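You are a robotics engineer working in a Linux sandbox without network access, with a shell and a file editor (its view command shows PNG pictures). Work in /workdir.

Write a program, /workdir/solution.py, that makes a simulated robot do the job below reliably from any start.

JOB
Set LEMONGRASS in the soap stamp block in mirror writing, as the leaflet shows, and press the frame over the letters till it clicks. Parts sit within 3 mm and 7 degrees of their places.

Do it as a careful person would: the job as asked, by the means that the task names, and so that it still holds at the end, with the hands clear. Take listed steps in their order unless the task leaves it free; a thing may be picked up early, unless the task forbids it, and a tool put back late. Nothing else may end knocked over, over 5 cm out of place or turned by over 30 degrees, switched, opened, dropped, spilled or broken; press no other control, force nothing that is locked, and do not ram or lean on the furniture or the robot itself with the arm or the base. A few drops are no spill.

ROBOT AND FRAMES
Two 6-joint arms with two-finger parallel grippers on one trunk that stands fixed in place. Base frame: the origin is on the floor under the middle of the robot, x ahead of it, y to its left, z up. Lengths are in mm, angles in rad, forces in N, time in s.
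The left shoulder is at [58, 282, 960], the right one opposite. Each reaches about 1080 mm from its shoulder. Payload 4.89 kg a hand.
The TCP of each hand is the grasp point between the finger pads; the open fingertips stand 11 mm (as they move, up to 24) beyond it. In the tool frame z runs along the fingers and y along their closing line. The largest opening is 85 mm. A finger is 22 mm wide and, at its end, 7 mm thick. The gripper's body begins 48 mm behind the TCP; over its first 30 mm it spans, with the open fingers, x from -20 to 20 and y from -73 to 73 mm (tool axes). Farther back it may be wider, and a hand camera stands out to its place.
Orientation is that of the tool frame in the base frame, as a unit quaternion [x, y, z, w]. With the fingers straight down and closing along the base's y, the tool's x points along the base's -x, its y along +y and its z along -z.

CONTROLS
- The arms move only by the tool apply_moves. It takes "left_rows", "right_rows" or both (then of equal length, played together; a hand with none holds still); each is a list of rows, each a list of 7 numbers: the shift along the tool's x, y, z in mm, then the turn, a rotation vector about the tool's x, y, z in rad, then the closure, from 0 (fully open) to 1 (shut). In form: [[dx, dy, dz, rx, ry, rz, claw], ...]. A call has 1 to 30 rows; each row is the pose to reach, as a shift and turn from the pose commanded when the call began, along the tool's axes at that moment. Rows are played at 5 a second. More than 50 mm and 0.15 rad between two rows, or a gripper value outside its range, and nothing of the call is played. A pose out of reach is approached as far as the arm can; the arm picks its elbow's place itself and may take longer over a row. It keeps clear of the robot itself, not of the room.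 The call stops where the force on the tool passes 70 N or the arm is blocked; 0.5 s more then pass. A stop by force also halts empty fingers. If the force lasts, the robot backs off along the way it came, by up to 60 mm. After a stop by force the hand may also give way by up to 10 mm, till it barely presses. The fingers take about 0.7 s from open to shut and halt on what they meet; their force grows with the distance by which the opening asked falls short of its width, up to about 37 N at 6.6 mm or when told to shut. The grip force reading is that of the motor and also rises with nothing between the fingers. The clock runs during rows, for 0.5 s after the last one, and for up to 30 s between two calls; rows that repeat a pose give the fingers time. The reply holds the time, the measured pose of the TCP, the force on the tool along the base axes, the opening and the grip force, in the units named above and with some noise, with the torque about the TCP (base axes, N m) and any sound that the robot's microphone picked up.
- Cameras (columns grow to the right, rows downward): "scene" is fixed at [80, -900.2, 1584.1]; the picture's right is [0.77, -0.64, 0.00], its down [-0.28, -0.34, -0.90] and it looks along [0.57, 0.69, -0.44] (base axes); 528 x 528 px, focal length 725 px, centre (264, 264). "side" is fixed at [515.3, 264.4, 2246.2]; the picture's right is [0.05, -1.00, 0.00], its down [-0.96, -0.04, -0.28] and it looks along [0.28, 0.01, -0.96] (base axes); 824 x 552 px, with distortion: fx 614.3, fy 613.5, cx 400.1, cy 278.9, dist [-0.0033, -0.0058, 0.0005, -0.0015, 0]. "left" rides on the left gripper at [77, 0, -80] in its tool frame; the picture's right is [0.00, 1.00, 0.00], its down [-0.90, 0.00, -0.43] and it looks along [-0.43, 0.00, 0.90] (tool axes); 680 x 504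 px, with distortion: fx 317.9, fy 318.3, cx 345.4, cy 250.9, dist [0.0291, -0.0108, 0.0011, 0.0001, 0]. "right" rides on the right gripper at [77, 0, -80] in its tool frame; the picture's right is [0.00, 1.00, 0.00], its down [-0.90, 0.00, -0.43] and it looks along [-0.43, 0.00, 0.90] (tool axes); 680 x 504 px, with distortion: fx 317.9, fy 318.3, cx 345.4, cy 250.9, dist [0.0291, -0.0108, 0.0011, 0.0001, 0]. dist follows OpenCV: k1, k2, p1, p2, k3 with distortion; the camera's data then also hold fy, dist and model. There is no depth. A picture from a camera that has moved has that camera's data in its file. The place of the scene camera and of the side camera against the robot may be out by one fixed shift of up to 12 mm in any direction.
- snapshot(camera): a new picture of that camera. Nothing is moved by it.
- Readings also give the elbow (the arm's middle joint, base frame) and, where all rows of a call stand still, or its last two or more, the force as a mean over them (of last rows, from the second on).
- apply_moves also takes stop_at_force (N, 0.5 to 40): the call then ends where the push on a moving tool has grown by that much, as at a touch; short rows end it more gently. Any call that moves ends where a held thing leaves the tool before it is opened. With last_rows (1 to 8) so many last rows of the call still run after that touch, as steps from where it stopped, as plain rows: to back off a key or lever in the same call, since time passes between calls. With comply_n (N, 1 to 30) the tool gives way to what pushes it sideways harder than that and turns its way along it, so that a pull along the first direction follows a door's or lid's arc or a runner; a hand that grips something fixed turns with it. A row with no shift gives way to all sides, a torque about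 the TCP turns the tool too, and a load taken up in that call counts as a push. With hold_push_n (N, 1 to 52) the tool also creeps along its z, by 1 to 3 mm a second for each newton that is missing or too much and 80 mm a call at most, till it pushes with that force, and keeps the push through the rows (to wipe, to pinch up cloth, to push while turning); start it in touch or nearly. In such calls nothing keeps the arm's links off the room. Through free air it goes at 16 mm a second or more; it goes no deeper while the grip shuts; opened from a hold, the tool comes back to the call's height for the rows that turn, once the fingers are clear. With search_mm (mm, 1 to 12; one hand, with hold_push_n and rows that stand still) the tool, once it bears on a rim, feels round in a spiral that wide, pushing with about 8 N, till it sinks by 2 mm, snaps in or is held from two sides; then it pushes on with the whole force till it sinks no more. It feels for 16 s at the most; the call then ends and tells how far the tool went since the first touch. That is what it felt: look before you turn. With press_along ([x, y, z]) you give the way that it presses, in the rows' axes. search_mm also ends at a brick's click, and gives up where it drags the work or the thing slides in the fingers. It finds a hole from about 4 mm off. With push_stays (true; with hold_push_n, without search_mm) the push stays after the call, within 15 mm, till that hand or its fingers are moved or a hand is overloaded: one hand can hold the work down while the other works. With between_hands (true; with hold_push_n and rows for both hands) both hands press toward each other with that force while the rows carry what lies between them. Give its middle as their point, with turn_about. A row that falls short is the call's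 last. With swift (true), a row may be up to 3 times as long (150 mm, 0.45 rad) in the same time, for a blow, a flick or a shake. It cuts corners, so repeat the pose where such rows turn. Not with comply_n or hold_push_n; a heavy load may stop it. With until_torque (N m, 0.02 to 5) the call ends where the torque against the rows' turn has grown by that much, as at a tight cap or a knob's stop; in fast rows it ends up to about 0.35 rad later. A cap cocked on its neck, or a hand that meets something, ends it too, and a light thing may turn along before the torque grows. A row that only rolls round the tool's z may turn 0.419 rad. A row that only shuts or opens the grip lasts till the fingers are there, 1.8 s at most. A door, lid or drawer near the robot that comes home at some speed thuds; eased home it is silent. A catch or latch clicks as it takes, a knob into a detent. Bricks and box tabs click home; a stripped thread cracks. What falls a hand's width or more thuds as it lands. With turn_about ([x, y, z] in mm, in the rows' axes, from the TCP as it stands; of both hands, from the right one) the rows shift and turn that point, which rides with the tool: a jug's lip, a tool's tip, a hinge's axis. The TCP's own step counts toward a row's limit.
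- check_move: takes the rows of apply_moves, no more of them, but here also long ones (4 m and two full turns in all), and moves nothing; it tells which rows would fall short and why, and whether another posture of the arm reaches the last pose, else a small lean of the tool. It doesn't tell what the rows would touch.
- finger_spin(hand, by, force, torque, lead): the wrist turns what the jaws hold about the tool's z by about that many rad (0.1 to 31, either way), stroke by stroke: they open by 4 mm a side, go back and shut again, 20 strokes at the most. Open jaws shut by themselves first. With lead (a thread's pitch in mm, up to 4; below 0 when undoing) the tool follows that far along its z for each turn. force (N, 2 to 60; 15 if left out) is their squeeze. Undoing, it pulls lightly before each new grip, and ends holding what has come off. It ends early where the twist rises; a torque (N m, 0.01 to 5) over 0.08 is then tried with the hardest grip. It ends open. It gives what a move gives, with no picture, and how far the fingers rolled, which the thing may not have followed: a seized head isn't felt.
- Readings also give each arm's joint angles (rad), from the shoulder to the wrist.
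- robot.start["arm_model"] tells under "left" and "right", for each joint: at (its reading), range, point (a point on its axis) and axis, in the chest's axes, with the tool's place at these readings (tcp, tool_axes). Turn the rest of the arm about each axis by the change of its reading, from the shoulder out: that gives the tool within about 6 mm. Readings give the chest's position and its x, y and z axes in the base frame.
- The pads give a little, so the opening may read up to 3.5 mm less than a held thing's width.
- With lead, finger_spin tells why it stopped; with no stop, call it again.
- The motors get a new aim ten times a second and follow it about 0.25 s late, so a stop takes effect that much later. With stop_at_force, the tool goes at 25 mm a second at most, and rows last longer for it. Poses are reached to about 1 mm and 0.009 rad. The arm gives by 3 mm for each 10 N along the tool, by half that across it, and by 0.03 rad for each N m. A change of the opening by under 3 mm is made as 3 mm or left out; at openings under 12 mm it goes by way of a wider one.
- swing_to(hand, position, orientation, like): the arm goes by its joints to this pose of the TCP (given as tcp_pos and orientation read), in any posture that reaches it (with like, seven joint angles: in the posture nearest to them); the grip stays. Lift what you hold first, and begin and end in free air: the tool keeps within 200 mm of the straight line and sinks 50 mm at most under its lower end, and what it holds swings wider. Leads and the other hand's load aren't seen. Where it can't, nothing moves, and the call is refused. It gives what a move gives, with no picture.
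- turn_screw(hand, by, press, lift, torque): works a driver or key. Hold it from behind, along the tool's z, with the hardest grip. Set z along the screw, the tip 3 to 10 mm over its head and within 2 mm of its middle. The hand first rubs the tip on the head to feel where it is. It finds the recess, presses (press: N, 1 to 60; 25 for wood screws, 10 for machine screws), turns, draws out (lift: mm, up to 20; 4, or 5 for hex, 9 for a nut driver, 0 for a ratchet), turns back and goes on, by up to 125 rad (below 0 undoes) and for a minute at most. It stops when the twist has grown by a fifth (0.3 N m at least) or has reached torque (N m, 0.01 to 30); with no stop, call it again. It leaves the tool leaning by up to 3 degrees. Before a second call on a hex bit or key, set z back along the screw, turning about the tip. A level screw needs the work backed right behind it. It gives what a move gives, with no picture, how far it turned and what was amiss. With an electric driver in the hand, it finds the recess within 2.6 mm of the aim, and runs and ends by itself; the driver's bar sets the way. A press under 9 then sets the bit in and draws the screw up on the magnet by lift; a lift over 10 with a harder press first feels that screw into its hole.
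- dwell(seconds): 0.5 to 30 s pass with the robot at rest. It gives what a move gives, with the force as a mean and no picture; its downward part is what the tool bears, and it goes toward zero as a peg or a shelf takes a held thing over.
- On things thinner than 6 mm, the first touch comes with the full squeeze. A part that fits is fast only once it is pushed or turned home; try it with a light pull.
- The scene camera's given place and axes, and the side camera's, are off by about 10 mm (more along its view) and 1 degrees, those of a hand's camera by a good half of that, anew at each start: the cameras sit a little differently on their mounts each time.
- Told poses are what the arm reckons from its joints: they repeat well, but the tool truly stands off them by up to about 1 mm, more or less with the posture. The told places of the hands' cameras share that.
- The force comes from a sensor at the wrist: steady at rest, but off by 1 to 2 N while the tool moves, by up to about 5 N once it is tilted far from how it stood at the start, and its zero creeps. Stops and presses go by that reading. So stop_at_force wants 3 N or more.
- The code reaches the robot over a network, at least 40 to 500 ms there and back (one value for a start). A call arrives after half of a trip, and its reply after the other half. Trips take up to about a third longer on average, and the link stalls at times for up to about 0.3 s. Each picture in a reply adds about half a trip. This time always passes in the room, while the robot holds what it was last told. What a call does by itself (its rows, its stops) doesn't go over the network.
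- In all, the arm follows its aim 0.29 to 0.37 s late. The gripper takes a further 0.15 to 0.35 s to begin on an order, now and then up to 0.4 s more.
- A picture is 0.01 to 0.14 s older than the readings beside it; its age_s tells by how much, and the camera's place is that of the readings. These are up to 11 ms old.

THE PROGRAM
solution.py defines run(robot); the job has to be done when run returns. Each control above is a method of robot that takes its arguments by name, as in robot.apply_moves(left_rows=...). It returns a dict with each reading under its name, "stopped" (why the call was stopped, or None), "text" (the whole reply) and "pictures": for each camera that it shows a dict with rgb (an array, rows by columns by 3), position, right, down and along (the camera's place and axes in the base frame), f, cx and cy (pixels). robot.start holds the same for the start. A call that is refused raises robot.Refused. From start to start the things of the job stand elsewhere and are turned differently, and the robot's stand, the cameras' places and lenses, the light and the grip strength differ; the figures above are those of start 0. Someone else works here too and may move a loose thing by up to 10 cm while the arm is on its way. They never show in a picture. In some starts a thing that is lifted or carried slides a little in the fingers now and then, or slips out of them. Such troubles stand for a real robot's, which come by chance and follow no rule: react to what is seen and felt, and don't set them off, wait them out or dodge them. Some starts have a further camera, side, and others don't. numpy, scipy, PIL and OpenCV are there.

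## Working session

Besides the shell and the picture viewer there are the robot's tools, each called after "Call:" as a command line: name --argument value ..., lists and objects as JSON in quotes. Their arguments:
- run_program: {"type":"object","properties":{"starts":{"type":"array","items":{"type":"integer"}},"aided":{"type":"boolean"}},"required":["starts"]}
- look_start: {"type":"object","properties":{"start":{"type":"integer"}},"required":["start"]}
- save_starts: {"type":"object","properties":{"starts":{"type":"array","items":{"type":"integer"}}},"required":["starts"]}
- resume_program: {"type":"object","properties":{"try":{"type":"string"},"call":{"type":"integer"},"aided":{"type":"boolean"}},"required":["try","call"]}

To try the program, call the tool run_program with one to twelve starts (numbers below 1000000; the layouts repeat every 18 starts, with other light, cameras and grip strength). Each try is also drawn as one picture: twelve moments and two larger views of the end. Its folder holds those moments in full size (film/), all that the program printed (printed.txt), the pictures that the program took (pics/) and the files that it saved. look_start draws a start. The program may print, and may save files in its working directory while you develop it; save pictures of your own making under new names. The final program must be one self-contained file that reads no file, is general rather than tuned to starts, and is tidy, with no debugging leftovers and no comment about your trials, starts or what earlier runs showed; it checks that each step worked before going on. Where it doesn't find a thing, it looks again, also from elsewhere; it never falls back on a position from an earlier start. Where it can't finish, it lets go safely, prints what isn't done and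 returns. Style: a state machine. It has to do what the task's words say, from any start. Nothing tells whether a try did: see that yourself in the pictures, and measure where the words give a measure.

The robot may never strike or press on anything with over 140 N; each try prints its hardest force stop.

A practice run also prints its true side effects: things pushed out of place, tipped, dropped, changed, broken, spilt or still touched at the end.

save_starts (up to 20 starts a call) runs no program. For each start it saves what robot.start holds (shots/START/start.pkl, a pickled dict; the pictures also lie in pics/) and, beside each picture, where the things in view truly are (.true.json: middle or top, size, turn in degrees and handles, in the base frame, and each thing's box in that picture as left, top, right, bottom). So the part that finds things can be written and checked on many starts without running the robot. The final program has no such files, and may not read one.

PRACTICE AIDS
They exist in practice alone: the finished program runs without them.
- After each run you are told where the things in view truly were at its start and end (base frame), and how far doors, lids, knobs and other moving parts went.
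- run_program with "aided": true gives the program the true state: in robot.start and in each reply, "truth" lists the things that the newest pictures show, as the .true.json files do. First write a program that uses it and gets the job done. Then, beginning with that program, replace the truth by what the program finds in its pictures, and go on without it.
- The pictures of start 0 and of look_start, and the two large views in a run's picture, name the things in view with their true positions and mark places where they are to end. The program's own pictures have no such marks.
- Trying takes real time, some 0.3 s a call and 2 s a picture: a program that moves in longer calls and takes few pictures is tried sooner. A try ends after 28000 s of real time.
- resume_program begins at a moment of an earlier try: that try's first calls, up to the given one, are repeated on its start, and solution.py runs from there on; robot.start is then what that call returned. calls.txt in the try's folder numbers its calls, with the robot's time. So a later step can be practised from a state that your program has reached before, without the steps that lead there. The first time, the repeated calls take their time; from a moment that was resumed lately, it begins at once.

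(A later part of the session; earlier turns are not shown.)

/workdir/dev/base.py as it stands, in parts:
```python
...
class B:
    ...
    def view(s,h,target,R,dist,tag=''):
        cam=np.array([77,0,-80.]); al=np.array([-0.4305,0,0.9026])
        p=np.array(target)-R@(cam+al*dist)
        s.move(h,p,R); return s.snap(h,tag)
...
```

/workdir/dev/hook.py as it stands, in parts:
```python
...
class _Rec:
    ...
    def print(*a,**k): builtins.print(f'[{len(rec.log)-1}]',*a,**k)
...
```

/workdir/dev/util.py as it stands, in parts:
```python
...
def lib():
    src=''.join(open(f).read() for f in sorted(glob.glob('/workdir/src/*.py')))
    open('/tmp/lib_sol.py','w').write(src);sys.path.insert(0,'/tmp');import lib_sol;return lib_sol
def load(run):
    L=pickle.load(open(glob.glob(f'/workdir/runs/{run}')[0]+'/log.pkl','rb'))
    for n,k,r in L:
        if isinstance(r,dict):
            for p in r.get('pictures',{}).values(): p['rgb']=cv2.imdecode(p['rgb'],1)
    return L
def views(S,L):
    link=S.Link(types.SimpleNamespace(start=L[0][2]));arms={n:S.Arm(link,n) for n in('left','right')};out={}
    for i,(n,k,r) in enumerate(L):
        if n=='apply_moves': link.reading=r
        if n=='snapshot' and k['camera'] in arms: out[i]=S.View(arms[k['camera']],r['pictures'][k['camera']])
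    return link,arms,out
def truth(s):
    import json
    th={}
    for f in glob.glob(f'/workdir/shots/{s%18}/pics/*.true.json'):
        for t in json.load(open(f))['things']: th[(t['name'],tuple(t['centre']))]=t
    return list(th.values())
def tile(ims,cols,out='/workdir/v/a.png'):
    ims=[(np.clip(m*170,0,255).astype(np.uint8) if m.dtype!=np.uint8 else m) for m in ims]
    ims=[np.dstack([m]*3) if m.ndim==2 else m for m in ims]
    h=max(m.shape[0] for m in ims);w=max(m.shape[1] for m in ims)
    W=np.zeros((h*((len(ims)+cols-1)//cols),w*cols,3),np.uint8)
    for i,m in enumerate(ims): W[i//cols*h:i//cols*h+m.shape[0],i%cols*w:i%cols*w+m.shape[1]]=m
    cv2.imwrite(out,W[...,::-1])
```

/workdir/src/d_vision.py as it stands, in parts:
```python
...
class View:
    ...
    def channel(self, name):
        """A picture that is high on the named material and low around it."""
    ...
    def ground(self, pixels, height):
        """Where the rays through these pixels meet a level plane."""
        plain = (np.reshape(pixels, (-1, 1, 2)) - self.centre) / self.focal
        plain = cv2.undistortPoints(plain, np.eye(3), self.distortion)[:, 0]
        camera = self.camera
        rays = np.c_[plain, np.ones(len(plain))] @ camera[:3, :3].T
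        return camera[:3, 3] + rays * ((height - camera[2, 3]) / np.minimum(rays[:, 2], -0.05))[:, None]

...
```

```bash
cd /workdir; cat src/c_arm.py src/d_vision.py
```

```text
# ---------------------------------------------------------------- arms


class Arm:
    """One arm: where it can reach, and how it is moved."""

    def __init__(self, link, name):
        self.link, self.name = link, name
        self.side = 1 if name == "left" else -1
        self.closure = 0.0
        self.camera_error = np.eye(4)
        self.calibrated = False
        model = link.start["arm_model"][name]
        point, axis = np.array(model["point"]), np.array(model["axis"])
        self.base = point[0] + link.start["chest position"]
        self.upper = np.linalg.norm(np.cross(point[3] - point[1], axis[1]))
        self.fore = np.linalg.norm(np.cross(point[4] - point[3], axis[1]))
        self.offset = abs((point[6] - point[0]) @ axis[1])
        self.wrist = abs((point[6] - point[5]) @ axis[5])
        self.hand = abs((model["tcp"] - point[5]) @ axis[6])
        self.limits = np.delete(model["range"], 2, axis=0) + (0.08, -0.08)
        self.limits[4] = 0.35, np.pi - 0.35
        self.rest = shift(430, 430 * self.side, 1190) @ DOWN

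    @property
    def pose(self):
        pose = shift(*self.link.reading[self.name + "_tcp_pos"])
        pose[:3, :3] = Rotation.from_quat(self.link.reading[self.name + "_orientation"]).as_matrix()
        return pose

    @property
    def width(self):
        return self.link.reading[self.name + "_width"]

    @property
    def force(self):
        return np.array(self.link.reading[self.name + "_ft_force"])

    def posture(self, pose):
        """Joint angles for a tool pose and points on the wrist and forearm, or None if out of reach."""
        flip = np.array([1, -self.side, 1])
        tool_x, tool_z = pose[:3, 0] * flip, pose[:3, 2] * flip
        third = (pose[:3, 3] - self.base) * flip - self.hand * tool_z
        radius = np.hypot(third[0], third[1])
        if radius < 2 * self.offset:
            return None
        pan = np.arctan2(third[1], third[0]) - np.arcsin(self.offset / radius)
        out, across = np.array([np.cos(pan), np.sin(pan), 0]), np.array([-np.sin(pan), np.cos(pan), 0])
        pitch = np.arctan2(-tool_z @ out, -tool_z[2])
        stub = np.cos(pitch) * out - np.sin(pitch) * Z
        second = third - self.wrist * stub
        ahead, up = second @ out, second[2]
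        cosine = (ahead ** 2 + up ** 2 - self.upper ** 2 - self.fore ** 2) / (2 * self.upper * self.fore)
        if abs(cosine) >= 1:
            return None
        elbow = np.arccos(cosine)
        lift = np.arctan2(ahead, up) - np.arctan2(self.fore * np.sin(elbow), self.upper + self.fore * cosine)
        bend = np.arccos(tool_z @ across)
        rolled = np.sin(bend) * across + np.cos(bend) * (np.sin(pitch) * out + np.cos(pitch) * Z)
        roll = np.arctan2(tool_x @ rolled, -tool_x @ stub)
        joints = np.array([pan, lift, elbow, lift + elbow - pitch, bend, roll])
        if (joints < self.limits[:, 0]).any() or (joints > self.limits[:, 1]).any():
            return None
        first = second - self.offset * across
        knee = self.upper * (np.sin(lift) * out + np.cos(lift) * Z)
        points = np.array([third, second, first, 0.7 * first + 0.3 * knee]) * flip + self.base
        return joints, points

    def attitude(self, joints):
        """The tool's orientation at these joint angles."""
        pan, lift, elbow, nod, bend, roll = joints
        pose = (turn(Z, np.degrees(pan)) @ turn(Y, np.degrees(lift + elbow - nod))
                @ turn(X, 90 - np.degrees(bend)) @ DOWN @ turn(Z, np.degrees(roll)))
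        flip = np.diag([1, -self.side, 1, 1])
        return flip @ pose @ flip

    def line(self, start, goal):
        """Poses along a straight line, turning the way that the joints allow; None if there is none."""
        ends = [self.posture(start), self.posture(goal)]
        if ends[0] is None or ends[1] is None:
            return None
        first, last = ends[0][0], ends[1][0]
        distance, degrees = apart(start, goal)
        if degrees < 20 and abs(last[5] - first[5]) < 2:
            return straight(start, goal, 30)
        count = int(max(distance / 30, np.linalg.norm(self.turns(last - first)) / 0.12)) + 1
        shares = np.arange(1, count + 1) / count
        return [shift(*start[:3, 3] + share * (goal[:3, 3] - start[:3, 3]))
                @ self.attitude(first + share * (last - first)) for share in shares]

    @staticmethod
    def turns(change):
        return abs(change[0]) + abs(change[5]), change[1] + change[2] - change[3], change[4]

    def play(self, poses, settle=1, **options):
        """Move through the poses; tells whether the call was stopped."""
        origin = inverse(self.pose)
        rows = [[*map(float, untwist(origin @ pose)), self.closure] for pose in poses]
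        rows += rows[-1:] * settle
        return bool(self.link.act({self.name + "_rows": rows, **options})["stopped"])

    def follow(self, poses):
        """Move through free air."""
        while poses:
            count = 20
            part, poses = poses[:count], poses[count:]
            stopped = self.play(part)
            distance, degrees = apart(self.pose, part[-1])
            if stopped or distance > 6 or degrees > 3:
                raise Trouble(f"the {self.name} arm did not get where it was sent")

    def glide(self, goal):
        self.follow(straight(self.pose, goal, 20))

    def feel(self, goal, force, step=2.0):
        """Move slowly toward the goal; tells whether something was touched on the way."""
        distance, _ = apart(self.pose, goal)
        return self.play(straight(self.pose, goal, max(step, distance / 26)), settle=2, stop_at_force=force)

    def set_width(self, width):
        """Open or shut the fingers, with the arm at rest."""
        self.closure = float(np.clip(1 - width / OPEN_WIDTH, 0, 1))
        self.play([self.pose], settle=3)

    def look(self):
        picture = self.link.robot.snapshot(camera=self.name)["pictures"][self.name]
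        return View(self, picture)


def straight(start, goal, step):
    """Poses from start to goal, evenly spaced."""
    six = untwist(inverse(start) @ goal)
    count = int(max(np.linalg.norm(six[:3]) / step, np.linalg.norm(six[3:]) / 0.1)) + 1
    return [start @ twist(six * (index + 1) / count) for index in range(count)]


class Link:
    """The robot with its newest readings."""

    def __init__(self, robot):
        self.robot = robot
        self.start = self.reading = robot.start

    def act(self, arguments):
        try:
            self.reading = self.robot.apply_moves(**arguments)
        except self.robot.Refused as refusal:
            raise Trouble(f"a move was refused: {refusal}") from refusal
        return self.reading

# ---------------------------------------------------------------- pictures


class View:
    """A hand camera's picture, scaled so that the table top is white, with the camera's geometry."""

    def __init__(self, arm, picture):
        self.arm, self.tool, self.width = arm, arm.pose, arm.width
        left, _, right = np.linalg.svd(np.array([picture["right"], picture["down"], picture["along"]]).T)
        self.told = shift(*picture["position"])
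        self.told[:3, :3] = left @ right
        self.focal = np.array([picture["f"], picture.get("fy", picture["f"])])
        self.centre = np.array([picture["cx"], picture["cy"]])
        self.distortion = np.array(picture.get("dist", np.zeros(5)), float)
        rgb = picture["rgb"].astype(np.float32)
        coarse = rgb[::4, ::4].reshape(-1, 3)
        grey = coarse[coarse.min(1) > 0.7 * coarse.max(1)]
        bright = grey[grey[:, 1] >= np.percentile(grey[:, 1], 55)] if len(grey) > 50 else coarse
        self.rgb = rgb / np.maximum(np.median(bright, axis=0), 1).astype(np.float32)
        self.channels = {}

    @property
    def camera(self):
        return self.told @ self.arm.camera_error

    def channel(self, name):
        """A picture that is high on the named material and low around it."""
        if name not in self.channels:
            red, green, blue = np.moveaxis(self.rgb, 2, 0)
            self.channels[name] = {
                "red": lambda: 1.5 * (red - green),
                "teal": lambda: 2.5 * (green - red),
                "wood": lambda: (red - blue) / (red + blue + 0.2) * 1.5,
                "black": lambda: 1 - np.maximum(red, green),
                "gold": lambda: red + green - 1.3 * blue,
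            }[name]().astype(np.float32)
        return self.channels[name]

    def project(self, points):
        local = carry(inverse(self.camera), points)
        depth = np.maximum(local[..., 2], 1.0)
        x, y = np.clip(local[..., 0] / depth, -1.6, 1.6), np.clip(local[..., 1] / depth, -1.6, 1.6)
        k1, k2, p1, p2, k3 = self.distortion
        square = x * x + y * y
        gain = 1 + square * (k1 + square * (k2 + square * k3))
        bent = np.stack([x * gain + 2 * p1 * x * y + p2 * (square + 2 * x * x),
                         y * gain + 2 * p2 * x * y + p1 * (square + 2 * y * y)], -1)
        return bent * self.focal + self.centre

    def ground(self, pixels, height):
        """Where the rays through these pixels meet a level plane."""
        plain = (np.reshape(pixels, (-1, 1, 2)) - self.centre) / self.focal
        plain = cv2.undistortPoints(plain, np.eye(3), self.distortion)[:, 0]
        camera = self.camera
        rays = np.c_[plain, np.ones(len(plain))] @ camera[:3, :3].T
        return camera[:3, 3] + rays * ((height - camera[2, 3]) / np.minimum(rays[:, 2], -0.05))[:, None]

    def open_area(self):
        """The part of the picture that the fingers leave free."""
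        key = ("open", self.arm.calibrated)
        if key not in self.channels:
            area = np.ones(self.rgb.shape[:2], np.uint8)
            pieces = [corners(a_box) for a_box in finger_boxes(self.width)]
            pieces += [np.vstack([knuckle, corners(box(40, sorted((0, 72 * np.sign(knuckle[0, 1]))), (-70, -48)))])
                       for knuckle in (pieces[2], pieces[5])]
            for piece in pieces:
                pixels = self.project(carry(self.tool, piece))
                cv2.fillConvexPoly(area, cv2.convexHull(np.round(pixels).astype(np.int32)), 0)
            area[[0, -1]] = area[:, [0, -1]] = 0
            self.channels[key] = cv2.distanceTransform(area, cv2.DIST_L2, 3) - (1 if self.arm.calibrated else 20)
        return self.channels[key]

    def sees(self, points, margin=3):
        return sample(self.open_area(), self.project(points)) > margin


def sample(image, pixels):
    """Values of a picture at places between the pixels."""
    pixels = np.asarray(pixels, np.float32)
    grid = pixels.reshape(len(pixels), -1, 2)
    if not grid.size:
        return np.zeros(pixels.shape[:-1] + image.shape[2:], np.float32)
    values = cv2.remap(image, grid, None, cv2.INTER_LINEAR, borderMode=cv2.BORDER_REPLICATE)
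    return values.reshape(pixels.shape[:-1] + image.shape[2:])


def first_hit(origin, rays, boxes):
    """For each ray, the multiple of it at which it first meets one of the boxes."""
    slopes = 1 / np.where(abs(rays) < 1e-9, 1e-9, rays)[:, None]
    lows, highs = (boxes[:, 0] - origin) * slopes, (boxes[:, 1] - origin) * slopes
    near, far = np.minimum(lows, highs).max(-1), np.maximum(lows, highs).min(-1)
    return np.where((near < far) & (near > 0), near, np.inf).min(1)


def outline(model, pose, view, others=()):
    """Visible points of a part's outline: in space, in the picture, and the outward direction there."""
    camera = view.camera[:3, 3]
    eye = carry(inverse(pose), camera)
    rays = model.points - eye
    sideways = 0.25 * unit(np.cross(rays, model.ways))
    one, other = (np.isfinite(first_hit(eye, rays + way * sideways, model.solid)) for way in (1, -1))
    keep = one != other
    keep[keep] = first_hit(eye, rays[keep], model.solid) > 0.99
    outward = np.where(one[:, None], -sideways, sideways)[keep] @ pose[:3, :3].T
    points, ways = carry(pose, model.points[keep]), model.ways[keep] @ pose[:3, :3].T
    pixels = view.project(points)
    normals = unit((view.project(points + 0.1 * ways) - pixels)[:, ::-1] * (1, -1))
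    normals *= np.sign(((view.project(points + outward) - pixels) * normals).sum(1))[:, None]
    keep = sample(view.open_area(), pixels) > 1.5
    for boxes, place in others:
        back = inverse(place)
        eye = carry(back, camera)
        keep &= first_hit(eye, carry(back, points + 2 * outward) - eye, boxes) > 0.99
    return points[keep], pixels[keep], normals[keep]


def edge_offsets(image, pixels, normals, reach):
    """How far along each normal the picture falls most steeply, and how steeply."""
    steps = np.arange(-reach - 1, reach + 1.1, 0.5)
    line = pixels[:, None] + normals[:, None] * steps[:, None]
    along = (normals[:, ::-1] * (1, -1))[:, None]
    profile = sum(sample(image, line + way * along) for way in (-1, 0, 1)) / 3
    fall, steps = profile[:, :-4] - profile[:, 4:], steps[2:-2]
    best = (fall * np.exp(-0.3 * (steps / reach) ** 2)).argmax(1).clip(1, len(steps) - 2)
    rows = np.arange(len(best))
    before, peak, after = fall[rows, best - 1], fall[rows, best], fall[rows, best + 1]
    fine = (0.5 * (before - after) / np.minimum(before - 2 * peak + after, -1e-6)).clip(-1, 1)
    return steps[best] + 0.5 * fine, np.where(peak >= np.maximum(before, after) - 0.01, peak, 0)


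class Fit:
    """A part's pose as it is fitted, held by a spread (mm and degrees) along the axes of a frame."""

    def __init__(self, model, pose, spread, axes=None, others=()):
        self.model, self.first, self.others = model, pose, others
        self.axes = shift(*pose[:3, 3]) if axes is None else axes
        self.stiffness = 1 / np.maximum(np.r_[spread[:3], np.radians(spread[3:])], 1e-6) ** 2
        self.change = np.zeros(6)
        self.score, self.count = 0.0, 0

    @property
    def pose(self):
        return self.axes @ twist(self.change) @ inverse(self.axes) @ self.first


CAMERA_STIFFNESS = 1 / np.r_[5, 5, 5, 0.015, 0.015, 0.015] ** 2
EDGE_CONTRAST = 0.06


def adjust(fits, views, reaches, camera_of=None):
    """Move the parts, and one arm's camera if given, till their outlines lie on the pictures' edges."""
    size = 6 * len(fits)
    for reach in reaches:
        matrix, vector = np.zeros((size + 6, size + 6)), np.zeros(size + 6)
        for index, fit in enumerate(fits):
            columns = np.r_[6 * index:6 * index + 6, size:size + 6]
            pose, good, fit.count = fit.pose, 0, 0
            for view in views:
                points, pixels, normals = outline(fit.model, pose, view, fit.others)
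                if len(points) < 3:
                    continue
                offsets, falls = edge_offsets(view.channel(fit.model.material), pixels, normals, reach)
                slopes = np.stack([((view.project(points + 0.1 * way) - pixels) * normals).sum(1) * 10
                                   for way in (X, Y, Z)], 1)
                rows = np.hstack([leverage(fit.axes @ shift(*fit.change[:3]), points, slopes),
                                  -leverage(view.camera, points, slopes)])
                weights = (falls > EDGE_CONTRAST) / (1 + (offsets / (0.3 * reach)) ** 2) / (0.35 * reach) ** 2
                matrix[np.ix_(columns, columns)] += rows.T @ (rows * weights[:, None])
                vector[columns] += rows.T @ (weights * offsets)
                good += ((falls > EDGE_CONTRAST) * np.exp(-0.5 * (offsets / 0.9) ** 2)).sum()
                fit.count += len(points)
            fit.score = good / max(fit.count, 1)
            matrix[columns[:6], columns[:6]] += fit.stiffness
            vector[columns[:6]] -= fit.stiffness * fit.change
        if camera_of:
            matrix[size:, size:] += np.diag(CAMERA_STIFFNESS)
            vector[size:] -= CAMERA_STIFFNESS * untwist(camera_of.camera_error)
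            step = np.linalg.solve(matrix, vector)
            camera_of.camera_error = camera_of.camera_error @ twist(step[size:])
        else:
            step = np.linalg.solve(matrix[:size, :size], vector[:size])
        for index, fit in enumerate(fits):
            fit.change = fit.change + step[6 * index:6 * index + 6]
    return fits


def leverage(axes, points, slopes):
    """How a small shift and turn along these axes moves the points across their edges."""
    return np.hstack([slopes @ axes[:3, :3], np.cross(points - axes[:3, 3], slopes) @ axes[:3, :3]])


def refit(model, pose, views, spread, reaches=(4, 3, 2, 2), **options):
    return adjust([Fit(model, pose, spread, **options)], views, reaches)[0]
```

```bash
cd /workdir; cat dev/util.py dev/hook.py dev/t_survey.py dev/s2.py; nproc; free -g
```

```text
import sys,pickle,glob,numpy as np,cv2,types,os
np.set_printoptions(precision=2,suppress=True,linewidth=170)
def lib():
    src=''.join(open(f).read() for f in sorted(glob.glob('/workdir/src/*.py')))
    open('/tmp/lib_sol.py','w').write(src);sys.path.insert(0,'/tmp');import lib_sol;return lib_sol
def load(run):
    L=pickle.load(open(glob.glob(f'/workdir/runs/{run}')[0]+'/log.pkl','rb'))
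    for n,k,r in L:
        if isinstance(r,dict):
            for p in r.get('pictures',{}).values(): p['rgb']=cv2.imdecode(p['rgb'],1)
    return L
def views(S,L):
    link=S.Link(types.SimpleNamespace(start=L[0][2]));arms={n:S.Arm(link,n) for n in('left','right')};out={}
    for i,(n,k,r) in enumerate(L):
        if n=='apply_moves': link.reading=r
        if n=='snapshot' and k['camera'] in arms: out[i]=S.View(arms[k['camera']],r['pictures'][k['camera']])
    return link,arms,out
def truth(s):
    import json
    th={}
    for f in glob.glob(f'/workdir/shots/{s%18}/pics/*.true.json'):
        for t in json.load(open(f))['things']: th[(t['name'],tuple(t['centre']))]=t
    return list(th.values())
def tile(ims,cols,out='/workdir/v/a.png'):
    ims=[(np.clip(m*170,0,255).astype(np.uint8) if m.dtype!=np.uint8 else m) for m in ims]
    ims=[np.dstack([m]*3) if m.ndim==2 else m for m in ims]
    h=max(m.shape[0] for m in ims);w=max(m.shape[1] for m in ims)
    W=np.zeros((h*((len(ims)+cols-1)//cols),w*cols,3),np.uint8)
    for i,m in enumerate(ims): W[i//cols*h:i//cols*h+m.shape[0],i%cols*w:i%cols*w+m.shape[1]]=m
    cv2.imwrite(out,W[...,::-1])


# ---- development hook: records all calls
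import pickle as _pk, time as _tm
class _Rec:
    def __init__(s, robot):
        s._r=robot; s.log=[]; s.start=robot.start; s.Refused=robot.Refused; s.log.append(('start',{},s._slim(robot.start)))
    def _slim(s,r):
        if not isinstance(r,dict): return r
        r=dict(r)
        if 'pictures' in r: r['pictures']={c:dict(p,rgb=cv2.imencode('.png',p['rgb'])[1]) for c,p in r['pictures'].items() if c in('left','right')}
        return r
    def __getattr__(s,n):
        def f(**k):
            r=getattr(s._r,n)(**k); s.log.append((n,k,s._slim(r))); return r
        return f
_run=run
def run(robot):
    import builtins
    rec=_Rec(robot); global print
    def print(*a,**k): builtins.print(f'[{len(rec.log)-1}]',*a,**k)
    try: _run(rec)
    finally:
        _pk.dump(rec.log,open('log.pkl','wb')); builtins.print('cpu',_tm.process_time())
OPEN_WIDTH=85.0
class View:
    def __init__(s,a,p): pass
def run(robot):
    link=Link(robot); arms=[Arm(link,'left'),Arm(link,'right')]
    for a in arms:
        j=a.posture(a.pose)[0]; print(np.round(j,3),link.reading[a.name+'_joint angles'],apart(a.attitude(j),a.pose)[1])
        a.follow(a.line(a.pose,a.rest))
    for a in arms:
        for y in(290,70):
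            a.follow(a.line(a.pose,shift(590,y*a.side,1200)@turn(Y,-14)@DOWN)); a.look()
        a.follow(a.line(a.pose,a.rest))
from util import *
S=lib();from lib_sol import *
L=load('004_start8') if 0 else pickle.load(open('/workdir/runs/004_start8/log.pkl','rb'))
link=Link(types.SimpleNamespace(start=pickle.load(open('/workdir/shots/8/start.pkl','rb'))));arms={n:Arm(link,n) for n in('left','right')}
V=[]
for l in L: link.reading=l['read'];V.append(View(arms[l['hand']],l['pic']))
for n,ids in(('right',range(7,25)),('left',range(41,49))):
    F=adjust([Fit(STRIPE,shift(677,28,920)@turn(Z,-91),(20,20,10,0,0,9)),Fit(FRAME,shift(565,43,904)@turn(Z,-85),(20,20,10,0,0,9))],[V[i] for i in ids],(14,10,7,5,3,2,2),arms[n])
    arms[n].calibrated=True
    print(n,untwist(arms[n].camera_error)*[1,1,1,57,57,57],[(f.pose[:3,3],round(heading(f.pose[:3,0]),2),round(f.score,2)) for f in F])
def rect(v,M,xr,yr,sc):
    Xs,Ys=np.meshgrid(np.arange(xr[0],xr[1],1/sc),np.arange(yr[1],yr[0],-1/sc))
    im=(sample(v.rgb,v.project(carry(M,np.stack([Xs,Ys,Xs*0],-1)))).clip(0,1.4)**.7*200).astype(np.uint8)
    return im
if __name__=='__main__':
    ims=[]
    for i,c,yaw in((37,(652,170),-90),(37,(652,215),-90),(37,(652,260),-90),(38,(708,170),-90),(38,(708,215),90),(38,(708,260),-90),(28,(695,-149),95),(26,(647,-243),-85),(26,(640,-154),-85),(26,(703,-238),-85)):
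        vs=V[37:41] if i>36 else V[25:29]
        f=refit(LETTER,shift(*c,910.5)@turn(Z,yaw),vs,(3,3,2,0,0,5));print(f.pose[:3,3],round(heading(f.pose[:3,0]),1),round(f.score,2))
        v=max(vs,key=lambda v:unit(v.camera[:3,3]-f.pose[:3,3])[2])
        im=rect(v,f.pose@shift(z=27.3)@np.diag([-1,1,1,1]),(-10,10),(-10,10),14)
        for k in range(-8,9,2):
            im[int((10-k)*14),::4]=(255,0,0) if k==0 else (0,0,255);im[::4,int((10+k)*14)]=(255,0,0) if k==0 else (0,0,255)
        ims.append(im)
    tile(ims,5)
    best=None
    for x in np.arange(735,765,1.):
        for t in np.arange(50,72,1.):
            M=shift(x,-10,900)@turn(Z,-91)@turn(X,t)
            Xs,Ys=np.meshgrid(np.arange(-60,190,1.5),np.arange(5,90,1.5));P=carry(M,np.stack([Xs,Ys,Xs*0],-1));e=0
            for i,j in((7,12),(10,15),(7,26),(10,14)):
                ok=V[i].sees(P)&V[j].sees(P);e+=abs(sample(V[i].channel('teal'),V[i].project(P))-sample(V[j].channel('teal'),V[j].project(P)))[ok].mean() if ok.sum()>100 else 0
            if best is None or e<best[0]: best=e,x,t,M
    print(best[:3])
    tile([rect(V[i],best[3],(-260,260),(-30,170),2) for i in(7,10)],1,'/workdir/v/b.png')
2
               total        used        free      shared  buff/cache   available
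Mem:               3           0           3           0           0           3
Swap:              0           0           0
```

```bash
cd /workdir/dev; cat > s3.py <<'E'
from util import *
S=lib();from lib_sol import *
s=sys.argv[1]
L=load(f'006_start{s}');link,arms,V=views(S,L)
tile([v.rgb for v in V.values()],2)
for t in truth(int(s)): print(t['name'],t['centre'],t.get('size'),t.get('turn'),{k:v for k,v in t.items() if k not in('name','centre','size','turn','box')})
E
python s3.py 11
```

```text
soap stamp block [850.0, 10.0, 910.0] [200.0, 56.0, 20.0] None {'yaw': -90.0, 'tilt': 0, 'foot_top_z': [900.0, 920.0]}
letter l [802.0, -195.0, 924.0] [15.0, 24.0, 28.0] None {'yaw': -90.0, 'tilt': 0, 'foot_top_z': [910.0, 938.0]}
letter e [797.0, 136.0, 914.0] [15.0, 24.0, 28.0] None {'yaw': -90.0, 'tilt': 0, 'foot_top_z': [900.0, 928.0]}
letter m [765.0, 137.0, 914.0] [15.0, 24.0, 28.0] None {'yaw': 74.0, 'tilt': 0, 'foot_top_z': [900.0, 928.0]}
letter o [728.0, 222.0, 907.0] [15.0, 24.0, 28.0] None {'yaw': 121.0, 'tilt': 90, 'foot_top_z': [900.0, 915.0]}
letter n [805.0, -91.0, 907.0] [15.0, 24.0, 28.0] None {'yaw': 37.0, 'tilt': 90, 'foot_top_z': [900.0, 915.0]}
letter g [858.0, -150.0, 924.0] [15.0, 24.0, 28.0] None {'yaw': 90.0, 'tilt': 0, 'foot_top_z': [910.0, 938.0]}
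letter r [802.0, 260.0, 924.0] [15.0, 24.0, 28.0] None {'yaw': -90.0, 'tilt': 0, 'foot_top_z': [910.0, 938.0]}
letter a [814.0, -315.0, 907.0] [15.0, 24.0, 28.0] None {'yaw': -129.0, 'tilt': 90, 'foot_top_z': [900.0, 915.0]}
letter s [802.0, 215.0, 924.0] [15.0, 24.0, 28.0] None {'yaw': -90.0, 'tilt': 0, 'foot_top_z': [910.0, 938.0]}
letter s [855.0, -109.0, 911.0] [15.0, 24.0, 28.0] None {'yaw': 36.0, 'tilt': 102, 'foot_top_z': [896.0, 926.0]}
stamp frame [718.0, -12.0, 910.0] [186.0, 38.0, 13.0] None {'yaw': -91.0, 'tilt': 0, 'foot_top_z': [904.0, 917.0]}
narrow white tray [718.0, -12.0, 903.0] [210.0, 70.0, 7.0] None {'yaw': -91.0, 'tilt': 0, 'foot_top_z': [900.0, 907.0]}
letter p [802.0, -240.0, 924.0] [15.0, 24.0, 28.0] None {'yaw': -90.0, 'tilt': 0, 'foot_top_z': [910.0, 938.0]}
beige letter holder [830.0, -195.0, 909.0] [140.0, 110.0, 18.0] None {'yaw': -90.0, 'tilt': 0, 'foot_top_z': [900.0, 918.0]}
brown letter holder [830.0, 215.0, 909.0] [140.0, 110.0, 18.0] None {'yaw': -90.0, 'tilt': 0, 'foot_top_z': [900.0, 918.0]}
```

View /workdir/v/a.png

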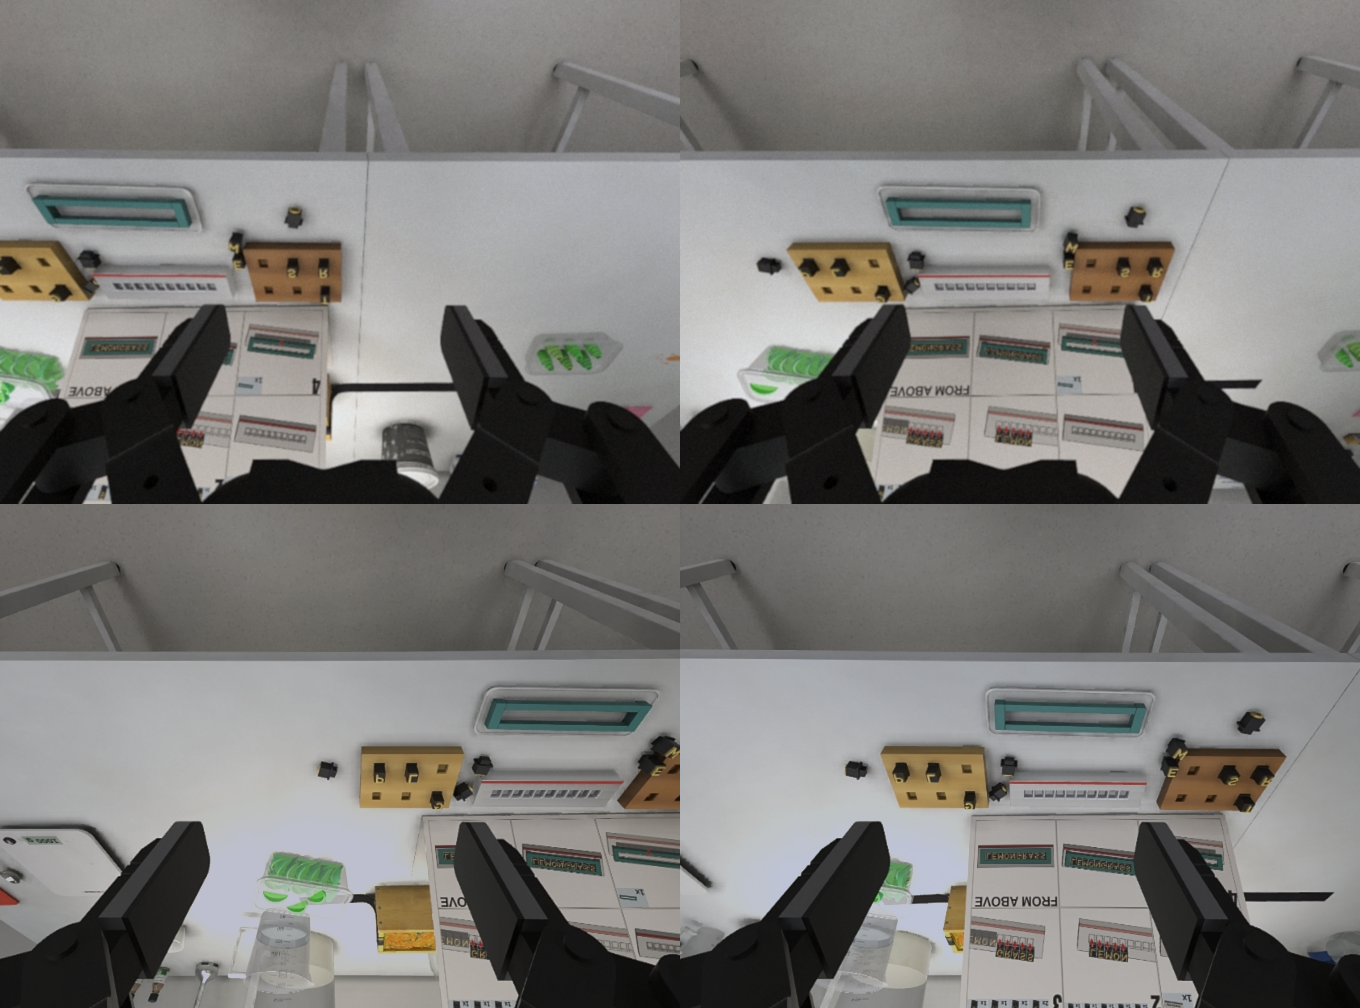

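```bash
cd /workdir/dev; cat > s4.py <<'E'
from util import *
for s in range(18):
    T=truth(s);o=[]
    for t in T:
        n=t['name'];c=t['centre']
        if n.startswith('letter'):
            if c[2]<920: o.append(f"{n[-1].upper()}({c[0]:.0f},{c[1]:.0f},t{t['tilt']},y{t['yaw']:.0f})")
        else: o.insert(0,f"{n.split()[0][:5]}({c[0]:.0f},{c[1]:.0f},{t['yaw']:.0f})")
    print(s,' '.join(o))
E
python s4.py
```

```text
0 narro(694,22,-98) brown(779,222,-86) stamp(694,22,-98) soap(793,-6,-87) L(876,-292,t90,y180) M(766,136,t102,y104) N(773,-309,t90,y-57) G(652,-90,t102,y79)
1 narro(664,-16,-89) brown(780,165,-90) stamp(664,-16,-89) soap(784,-49,-99) E(679,183,t90,y-33) R(722,287,t90,y-35) A(784,-354,t90,y-23)
2 narro(613,-5,-84) beige(730,-245,-90) stamp(613,-5,-84) soap(732,-40,-91) L(642,-350,t102,y-46) O(733,84,t0,y90) N(759,-351,t90,y-117) A(631,-188,t90,y-108) S(750,291,t90,y20)
3 beige(819,-314,-93) narro(729,-85,-85) stamp(729,-85,-85) soap(831,-106,-96) E(896,202,t102,y98) M(820,18,t102,y-14)
4 narro(681,75,-87) brown(784,271,-94) stamp(681,75,-87) soap(786,49,-84) E(698,267,t102,y-87) N(840,-267,t90,y90) R(882,321,t90,y179) S(673,-178,t90,y-49)
5 stamp(723,-82,-84) soap(837,-101,-98) L(875,-400,t90,y86) S(870,237,t90,y-7) S(729,-353,t90,y28)
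6 brown(780,215,-90) beige(760,-200,-81) narro(660,9,-90) stamp(660,9,-90) soap(783,18,83) L(764,-107,t90,y-147) R(697,324,t102,y34)
7 beige(780,-195,-90) brown(780,215,-90) stamp(684,4,-93) soap(788,2,-86) L(719,-274,t0,y42) M(739,111,t90,y89) N(871,-242,t90,y4) S(684,190,t90,y79)
8 beige(671,-196,-85) brown(680,215,-90) stamp(565,43,-85) soap(677,28,-91) L(728,-310,t90,y-108)
9 narro(617,-29,-90) brown(730,115,-90) stamp(617,-29,-90) soap(749,-85,-87) M(674,225,t90,y-132) N(818,-352,t90,y43) R(777,228,t90,y-109)
10 brown(824,168,-88) narro(735,-40,-90) beige(794,-241,-89) stamp(735,-40,-90) soap(837,-51,-84) R(769,86,t0,y72)
11 brown(830,215,-90) beige(830,-195,-90) narro(718,-12,-91) stamp(718,-12,-91) soap(850,10,-90) E(797,136,t0,y-90) M(765,137,t0,y74) O(728,222,t90,y121) N(805,-91,t90,y37) A(814,-315,t90,y-129) S(855,-109,t102,y36)
12 narro(735,-37,-88) brown(830,165,-90) stamp(735,-37,-88) soap(837,-53,-82) E(765,194,t102,y177) G(733,-232,t90,y-146) R(876,272,t90,y52) S(850,68,t90,y-135) S(866,-400,t102,y-22)
13 narro(592,-40,-83) brown(680,165,-90) stamp(592,-40,-83) soap(694,-34,-96) L(672,-364,t90,y101) E(590,150,t90,y62) M(659,270,t90,y72) N(754,-356,t90,y-70)
14 brown(679,171,-93) narro(554,-99,-89) stamp(554,-99,-89) soap(699,-53,-92) M(588,69,t102,y133) N(782,-317,t102,y-93)
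15 brown(780,215,-90) beige(780,-195,-90) narro(685,10,-90) stamp(685,10,-90) soap(800,10,-90) L(817,-105,t0,y-180) E(845,287,t0,y-168) M(673,244,t90,y-176) N(717,-302,t90,y120) S(733,136,t0,y-92) S(683,-203,t102,y-92)
16 beige(766,-238,-93) brown(747,157,-89) stamp(705,-44,-89) soap(788,-38,-89) N(860,-292,t102,y79) A(824,-320,t0,y-96) S(739,-354,t90,y29)
17 narro(666,-50,-98) brown(780,165,-90) stamp(666,-50,-98) soap(770,-55,-91)
```

```bash
cd /workdir/dev; cat > s5.py <<'E'
from util import *
S=lib();from lib_sol import *
def patches(view,img,level,height):
    mask=(cv2.GaussianBlur(img,(0,0),0.8)>level)
    for c in cv2.findContours(mask.astype(np.uint8),cv2.RETR_EXTERNAL,cv2.CHAIN_APPROX_NONE)[0]:
        if len(c)>60:
            ce,sz,dg=cv2.minAreaRect(view.ground(c[:,0].astype(float),height)[:,:2].astype(np.float32))
            if sz[0]<sz[1]: sz=sz[::-1];dg+=90
            if sz[0]>60 and ce[0]<1150: yield f"({ce[0]:.0f},{ce[1]:.0f} {dg%180:.0f} {sz[0]:.0f}x{sz[1]:.0f})"
ims=[]
for s in (0,2,3,6,14):
    L=load(f'006_start{s}');link,arms,V=views(S,L)
    print('---',s,[(t['name'][:5],t['centre'][:2],t['yaw']) for t in truth(s) if 'letter '!=t['name'][:7]])
    for i,v in list(V.items())[1::2]:
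        r,g,b=np.moveaxis(v.rgb,2,0)
        print(' red',*patches(v,r-2*g+b,.15,920));print(' teal',*patches(v,v.channel('teal'),.2,914));print(' wood',*patches(v,v.channel('wood'),.3,915))
    ims.append(v.rgb)
    if s==14: ims.append(v.channel('teal'))
tile([cv2.resize(m,None,fx=.7,fy=.7,interpolation=cv2.INTER_AREA) for m in ims],3)
E
python s5.py
```

```text
--- 0 [('soap ', [793.0, -6.0], -87.0), ('stamp', [694.0, 22.0], -98.0), ('brown', [779.0, 222.0], -86.0), ('narro', [694.0, 22.0], -98.0)]
 red (767,-10 93 197x8)
 teal (1121,-507 161 61x59) (1084,-406 148 265x147) (976,23 79 129x42) (959,179 81 135x39) (693,19 83 185x43)
 wood (771,-15 93 187x4) (775,-193 90 145x116) (772,216 95 136x116)
 red (771,-12 94 200x8)
 teal (1079,-320 164 151x26) (1006,-424 130 104x41) (987,49 81 143x43) (969,223 80 113x39) (969,-114 92 133x43) (696,16 83 190x45)
 wood (774,8 94 161x4) (782,-200 91 141x119) (775,215 95 146x120)
--- 2 [('soap ', [732.0, -40.0], -91.0), ('stamp', [613.0, -5.0], -84.0), ('beige', [730.0, -245.0], -90.0), ('narro', [613.0, -5.0], -84.0)]
 red (1106,-389 72 70x8) (703,-38 89 203x8)
 teal (1061,-572 146 65x53) (1058,-500 124 155x90) (969,-430 72 135x91) (908,-64 77 131x40) (900,101 78 135x37) (884,-219 90 146x36) (607,-3 96 191x41)
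 wood (878,-54 78 127x4) (857,-234 90 72x2) (706,-39 89 205x5) (725,-245 90 156x119) (722,170 90 141x116)
 red (712,-37 88 202x8)
 teal (1013,-466 137 251x122) (908,158 68 74x19) (920,-36 77 139x39) (908,99 77 101x36) (892,-197 87 135x39) (616,-2 96 190x42)
 wood (715,-36 88 202x5) (734,164 90 155x118) (731,-244 89 143x118)
--- 3 [('soap ', [831.0, -106.0], -96.0), ('stamp', [729.0, -85.0], -85.0), ('narro', [729.0, -85.0], -85.0), ('beige', [819.0, -314.0], -93.0)]
 red (803,-110 83 203x9)
 teal (1044,627 91 133x99) (1033,-89 79 130x49) (1013,77 80 135x46) (723,-90 94 193x46)
 wood (807,-112 83 202x5) (820,113 90 140x123) (812,-322 87 161x127)
 red (807,-100 85 197x8)
 teal (1124,-517 145 258x102) (1031,-46 81 135x46) (1015,-204 93 133x45) (1005,95 79 117x42) (729,-83 95 187x47)
 wood (820,116 92 139x121) (819,-308 87 141x119)
--- 6 [('soap ', [783.0, 18.0], 83.0), ('stamp', [660.0, 9.0], -90.0), ('narro', [660.0, 9.0], -90.0), ('beige', [760.0, -200.0], -81.0), ('brown', [780.0, 215.0], -90.0)]
 red (807,17 84 199x8)
 teal (1123,-504 153 63x54) (1081,-421 150 253x101) (977,-58 79 126x41) (961,-238 93 90x41) (957,104 80 132x39) (660,10 90 188x42)
 wood (776,217 91 141x118) (758,-197 99 151x115)
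 red (813,15 83 205x9)
 teal (1090,-334 165 155x20) (1017,-436 142 88x37) (992,-34 80 143x46) (975,-202 92 142x45) (969,112 81 117x41) (661,9 90 194x42)
 wood (818,15 84 204x5) (782,217 90 152x122) (762,-208 99 148x121)
--- 14 [('soap ', [699.0, -53.0], -92.0), ('stamp', [554.0, -99.0], -89.0), ('narro', [554.0, -99.0], -89.0), ('brown', [679.0, 171.0], -93.0)]
 red (1095,134 78 201x10) (1060,-339 77 115x7) (674,-47 88 200x7)
 teal (973,-449 147 247x135) (860,-53 82 129x36) (847,-206 92 143x35) (842,109 83 132x33) (555,-95 92 189x39)
 wood (1104,134 78 210x11) (833,-44 82 126x4) (822,-192 92 129x3) (677,-48 88 202x5) (678,177 88 140x112) (671,-258 93 151x112)
 red (680,-50 88 199x7)
 teal (973,-443 138 239x155) (867,-29 82 134x35) (853,-188 92 134x34) (850,128 82 143x32) (561,-96 91 186x39)
 wood (839,-30 82 133x5) (828,-182 92 131x4) (683,-49 88 200x5) (685,169 87 148x113) (675,-263 93 143x113)
```

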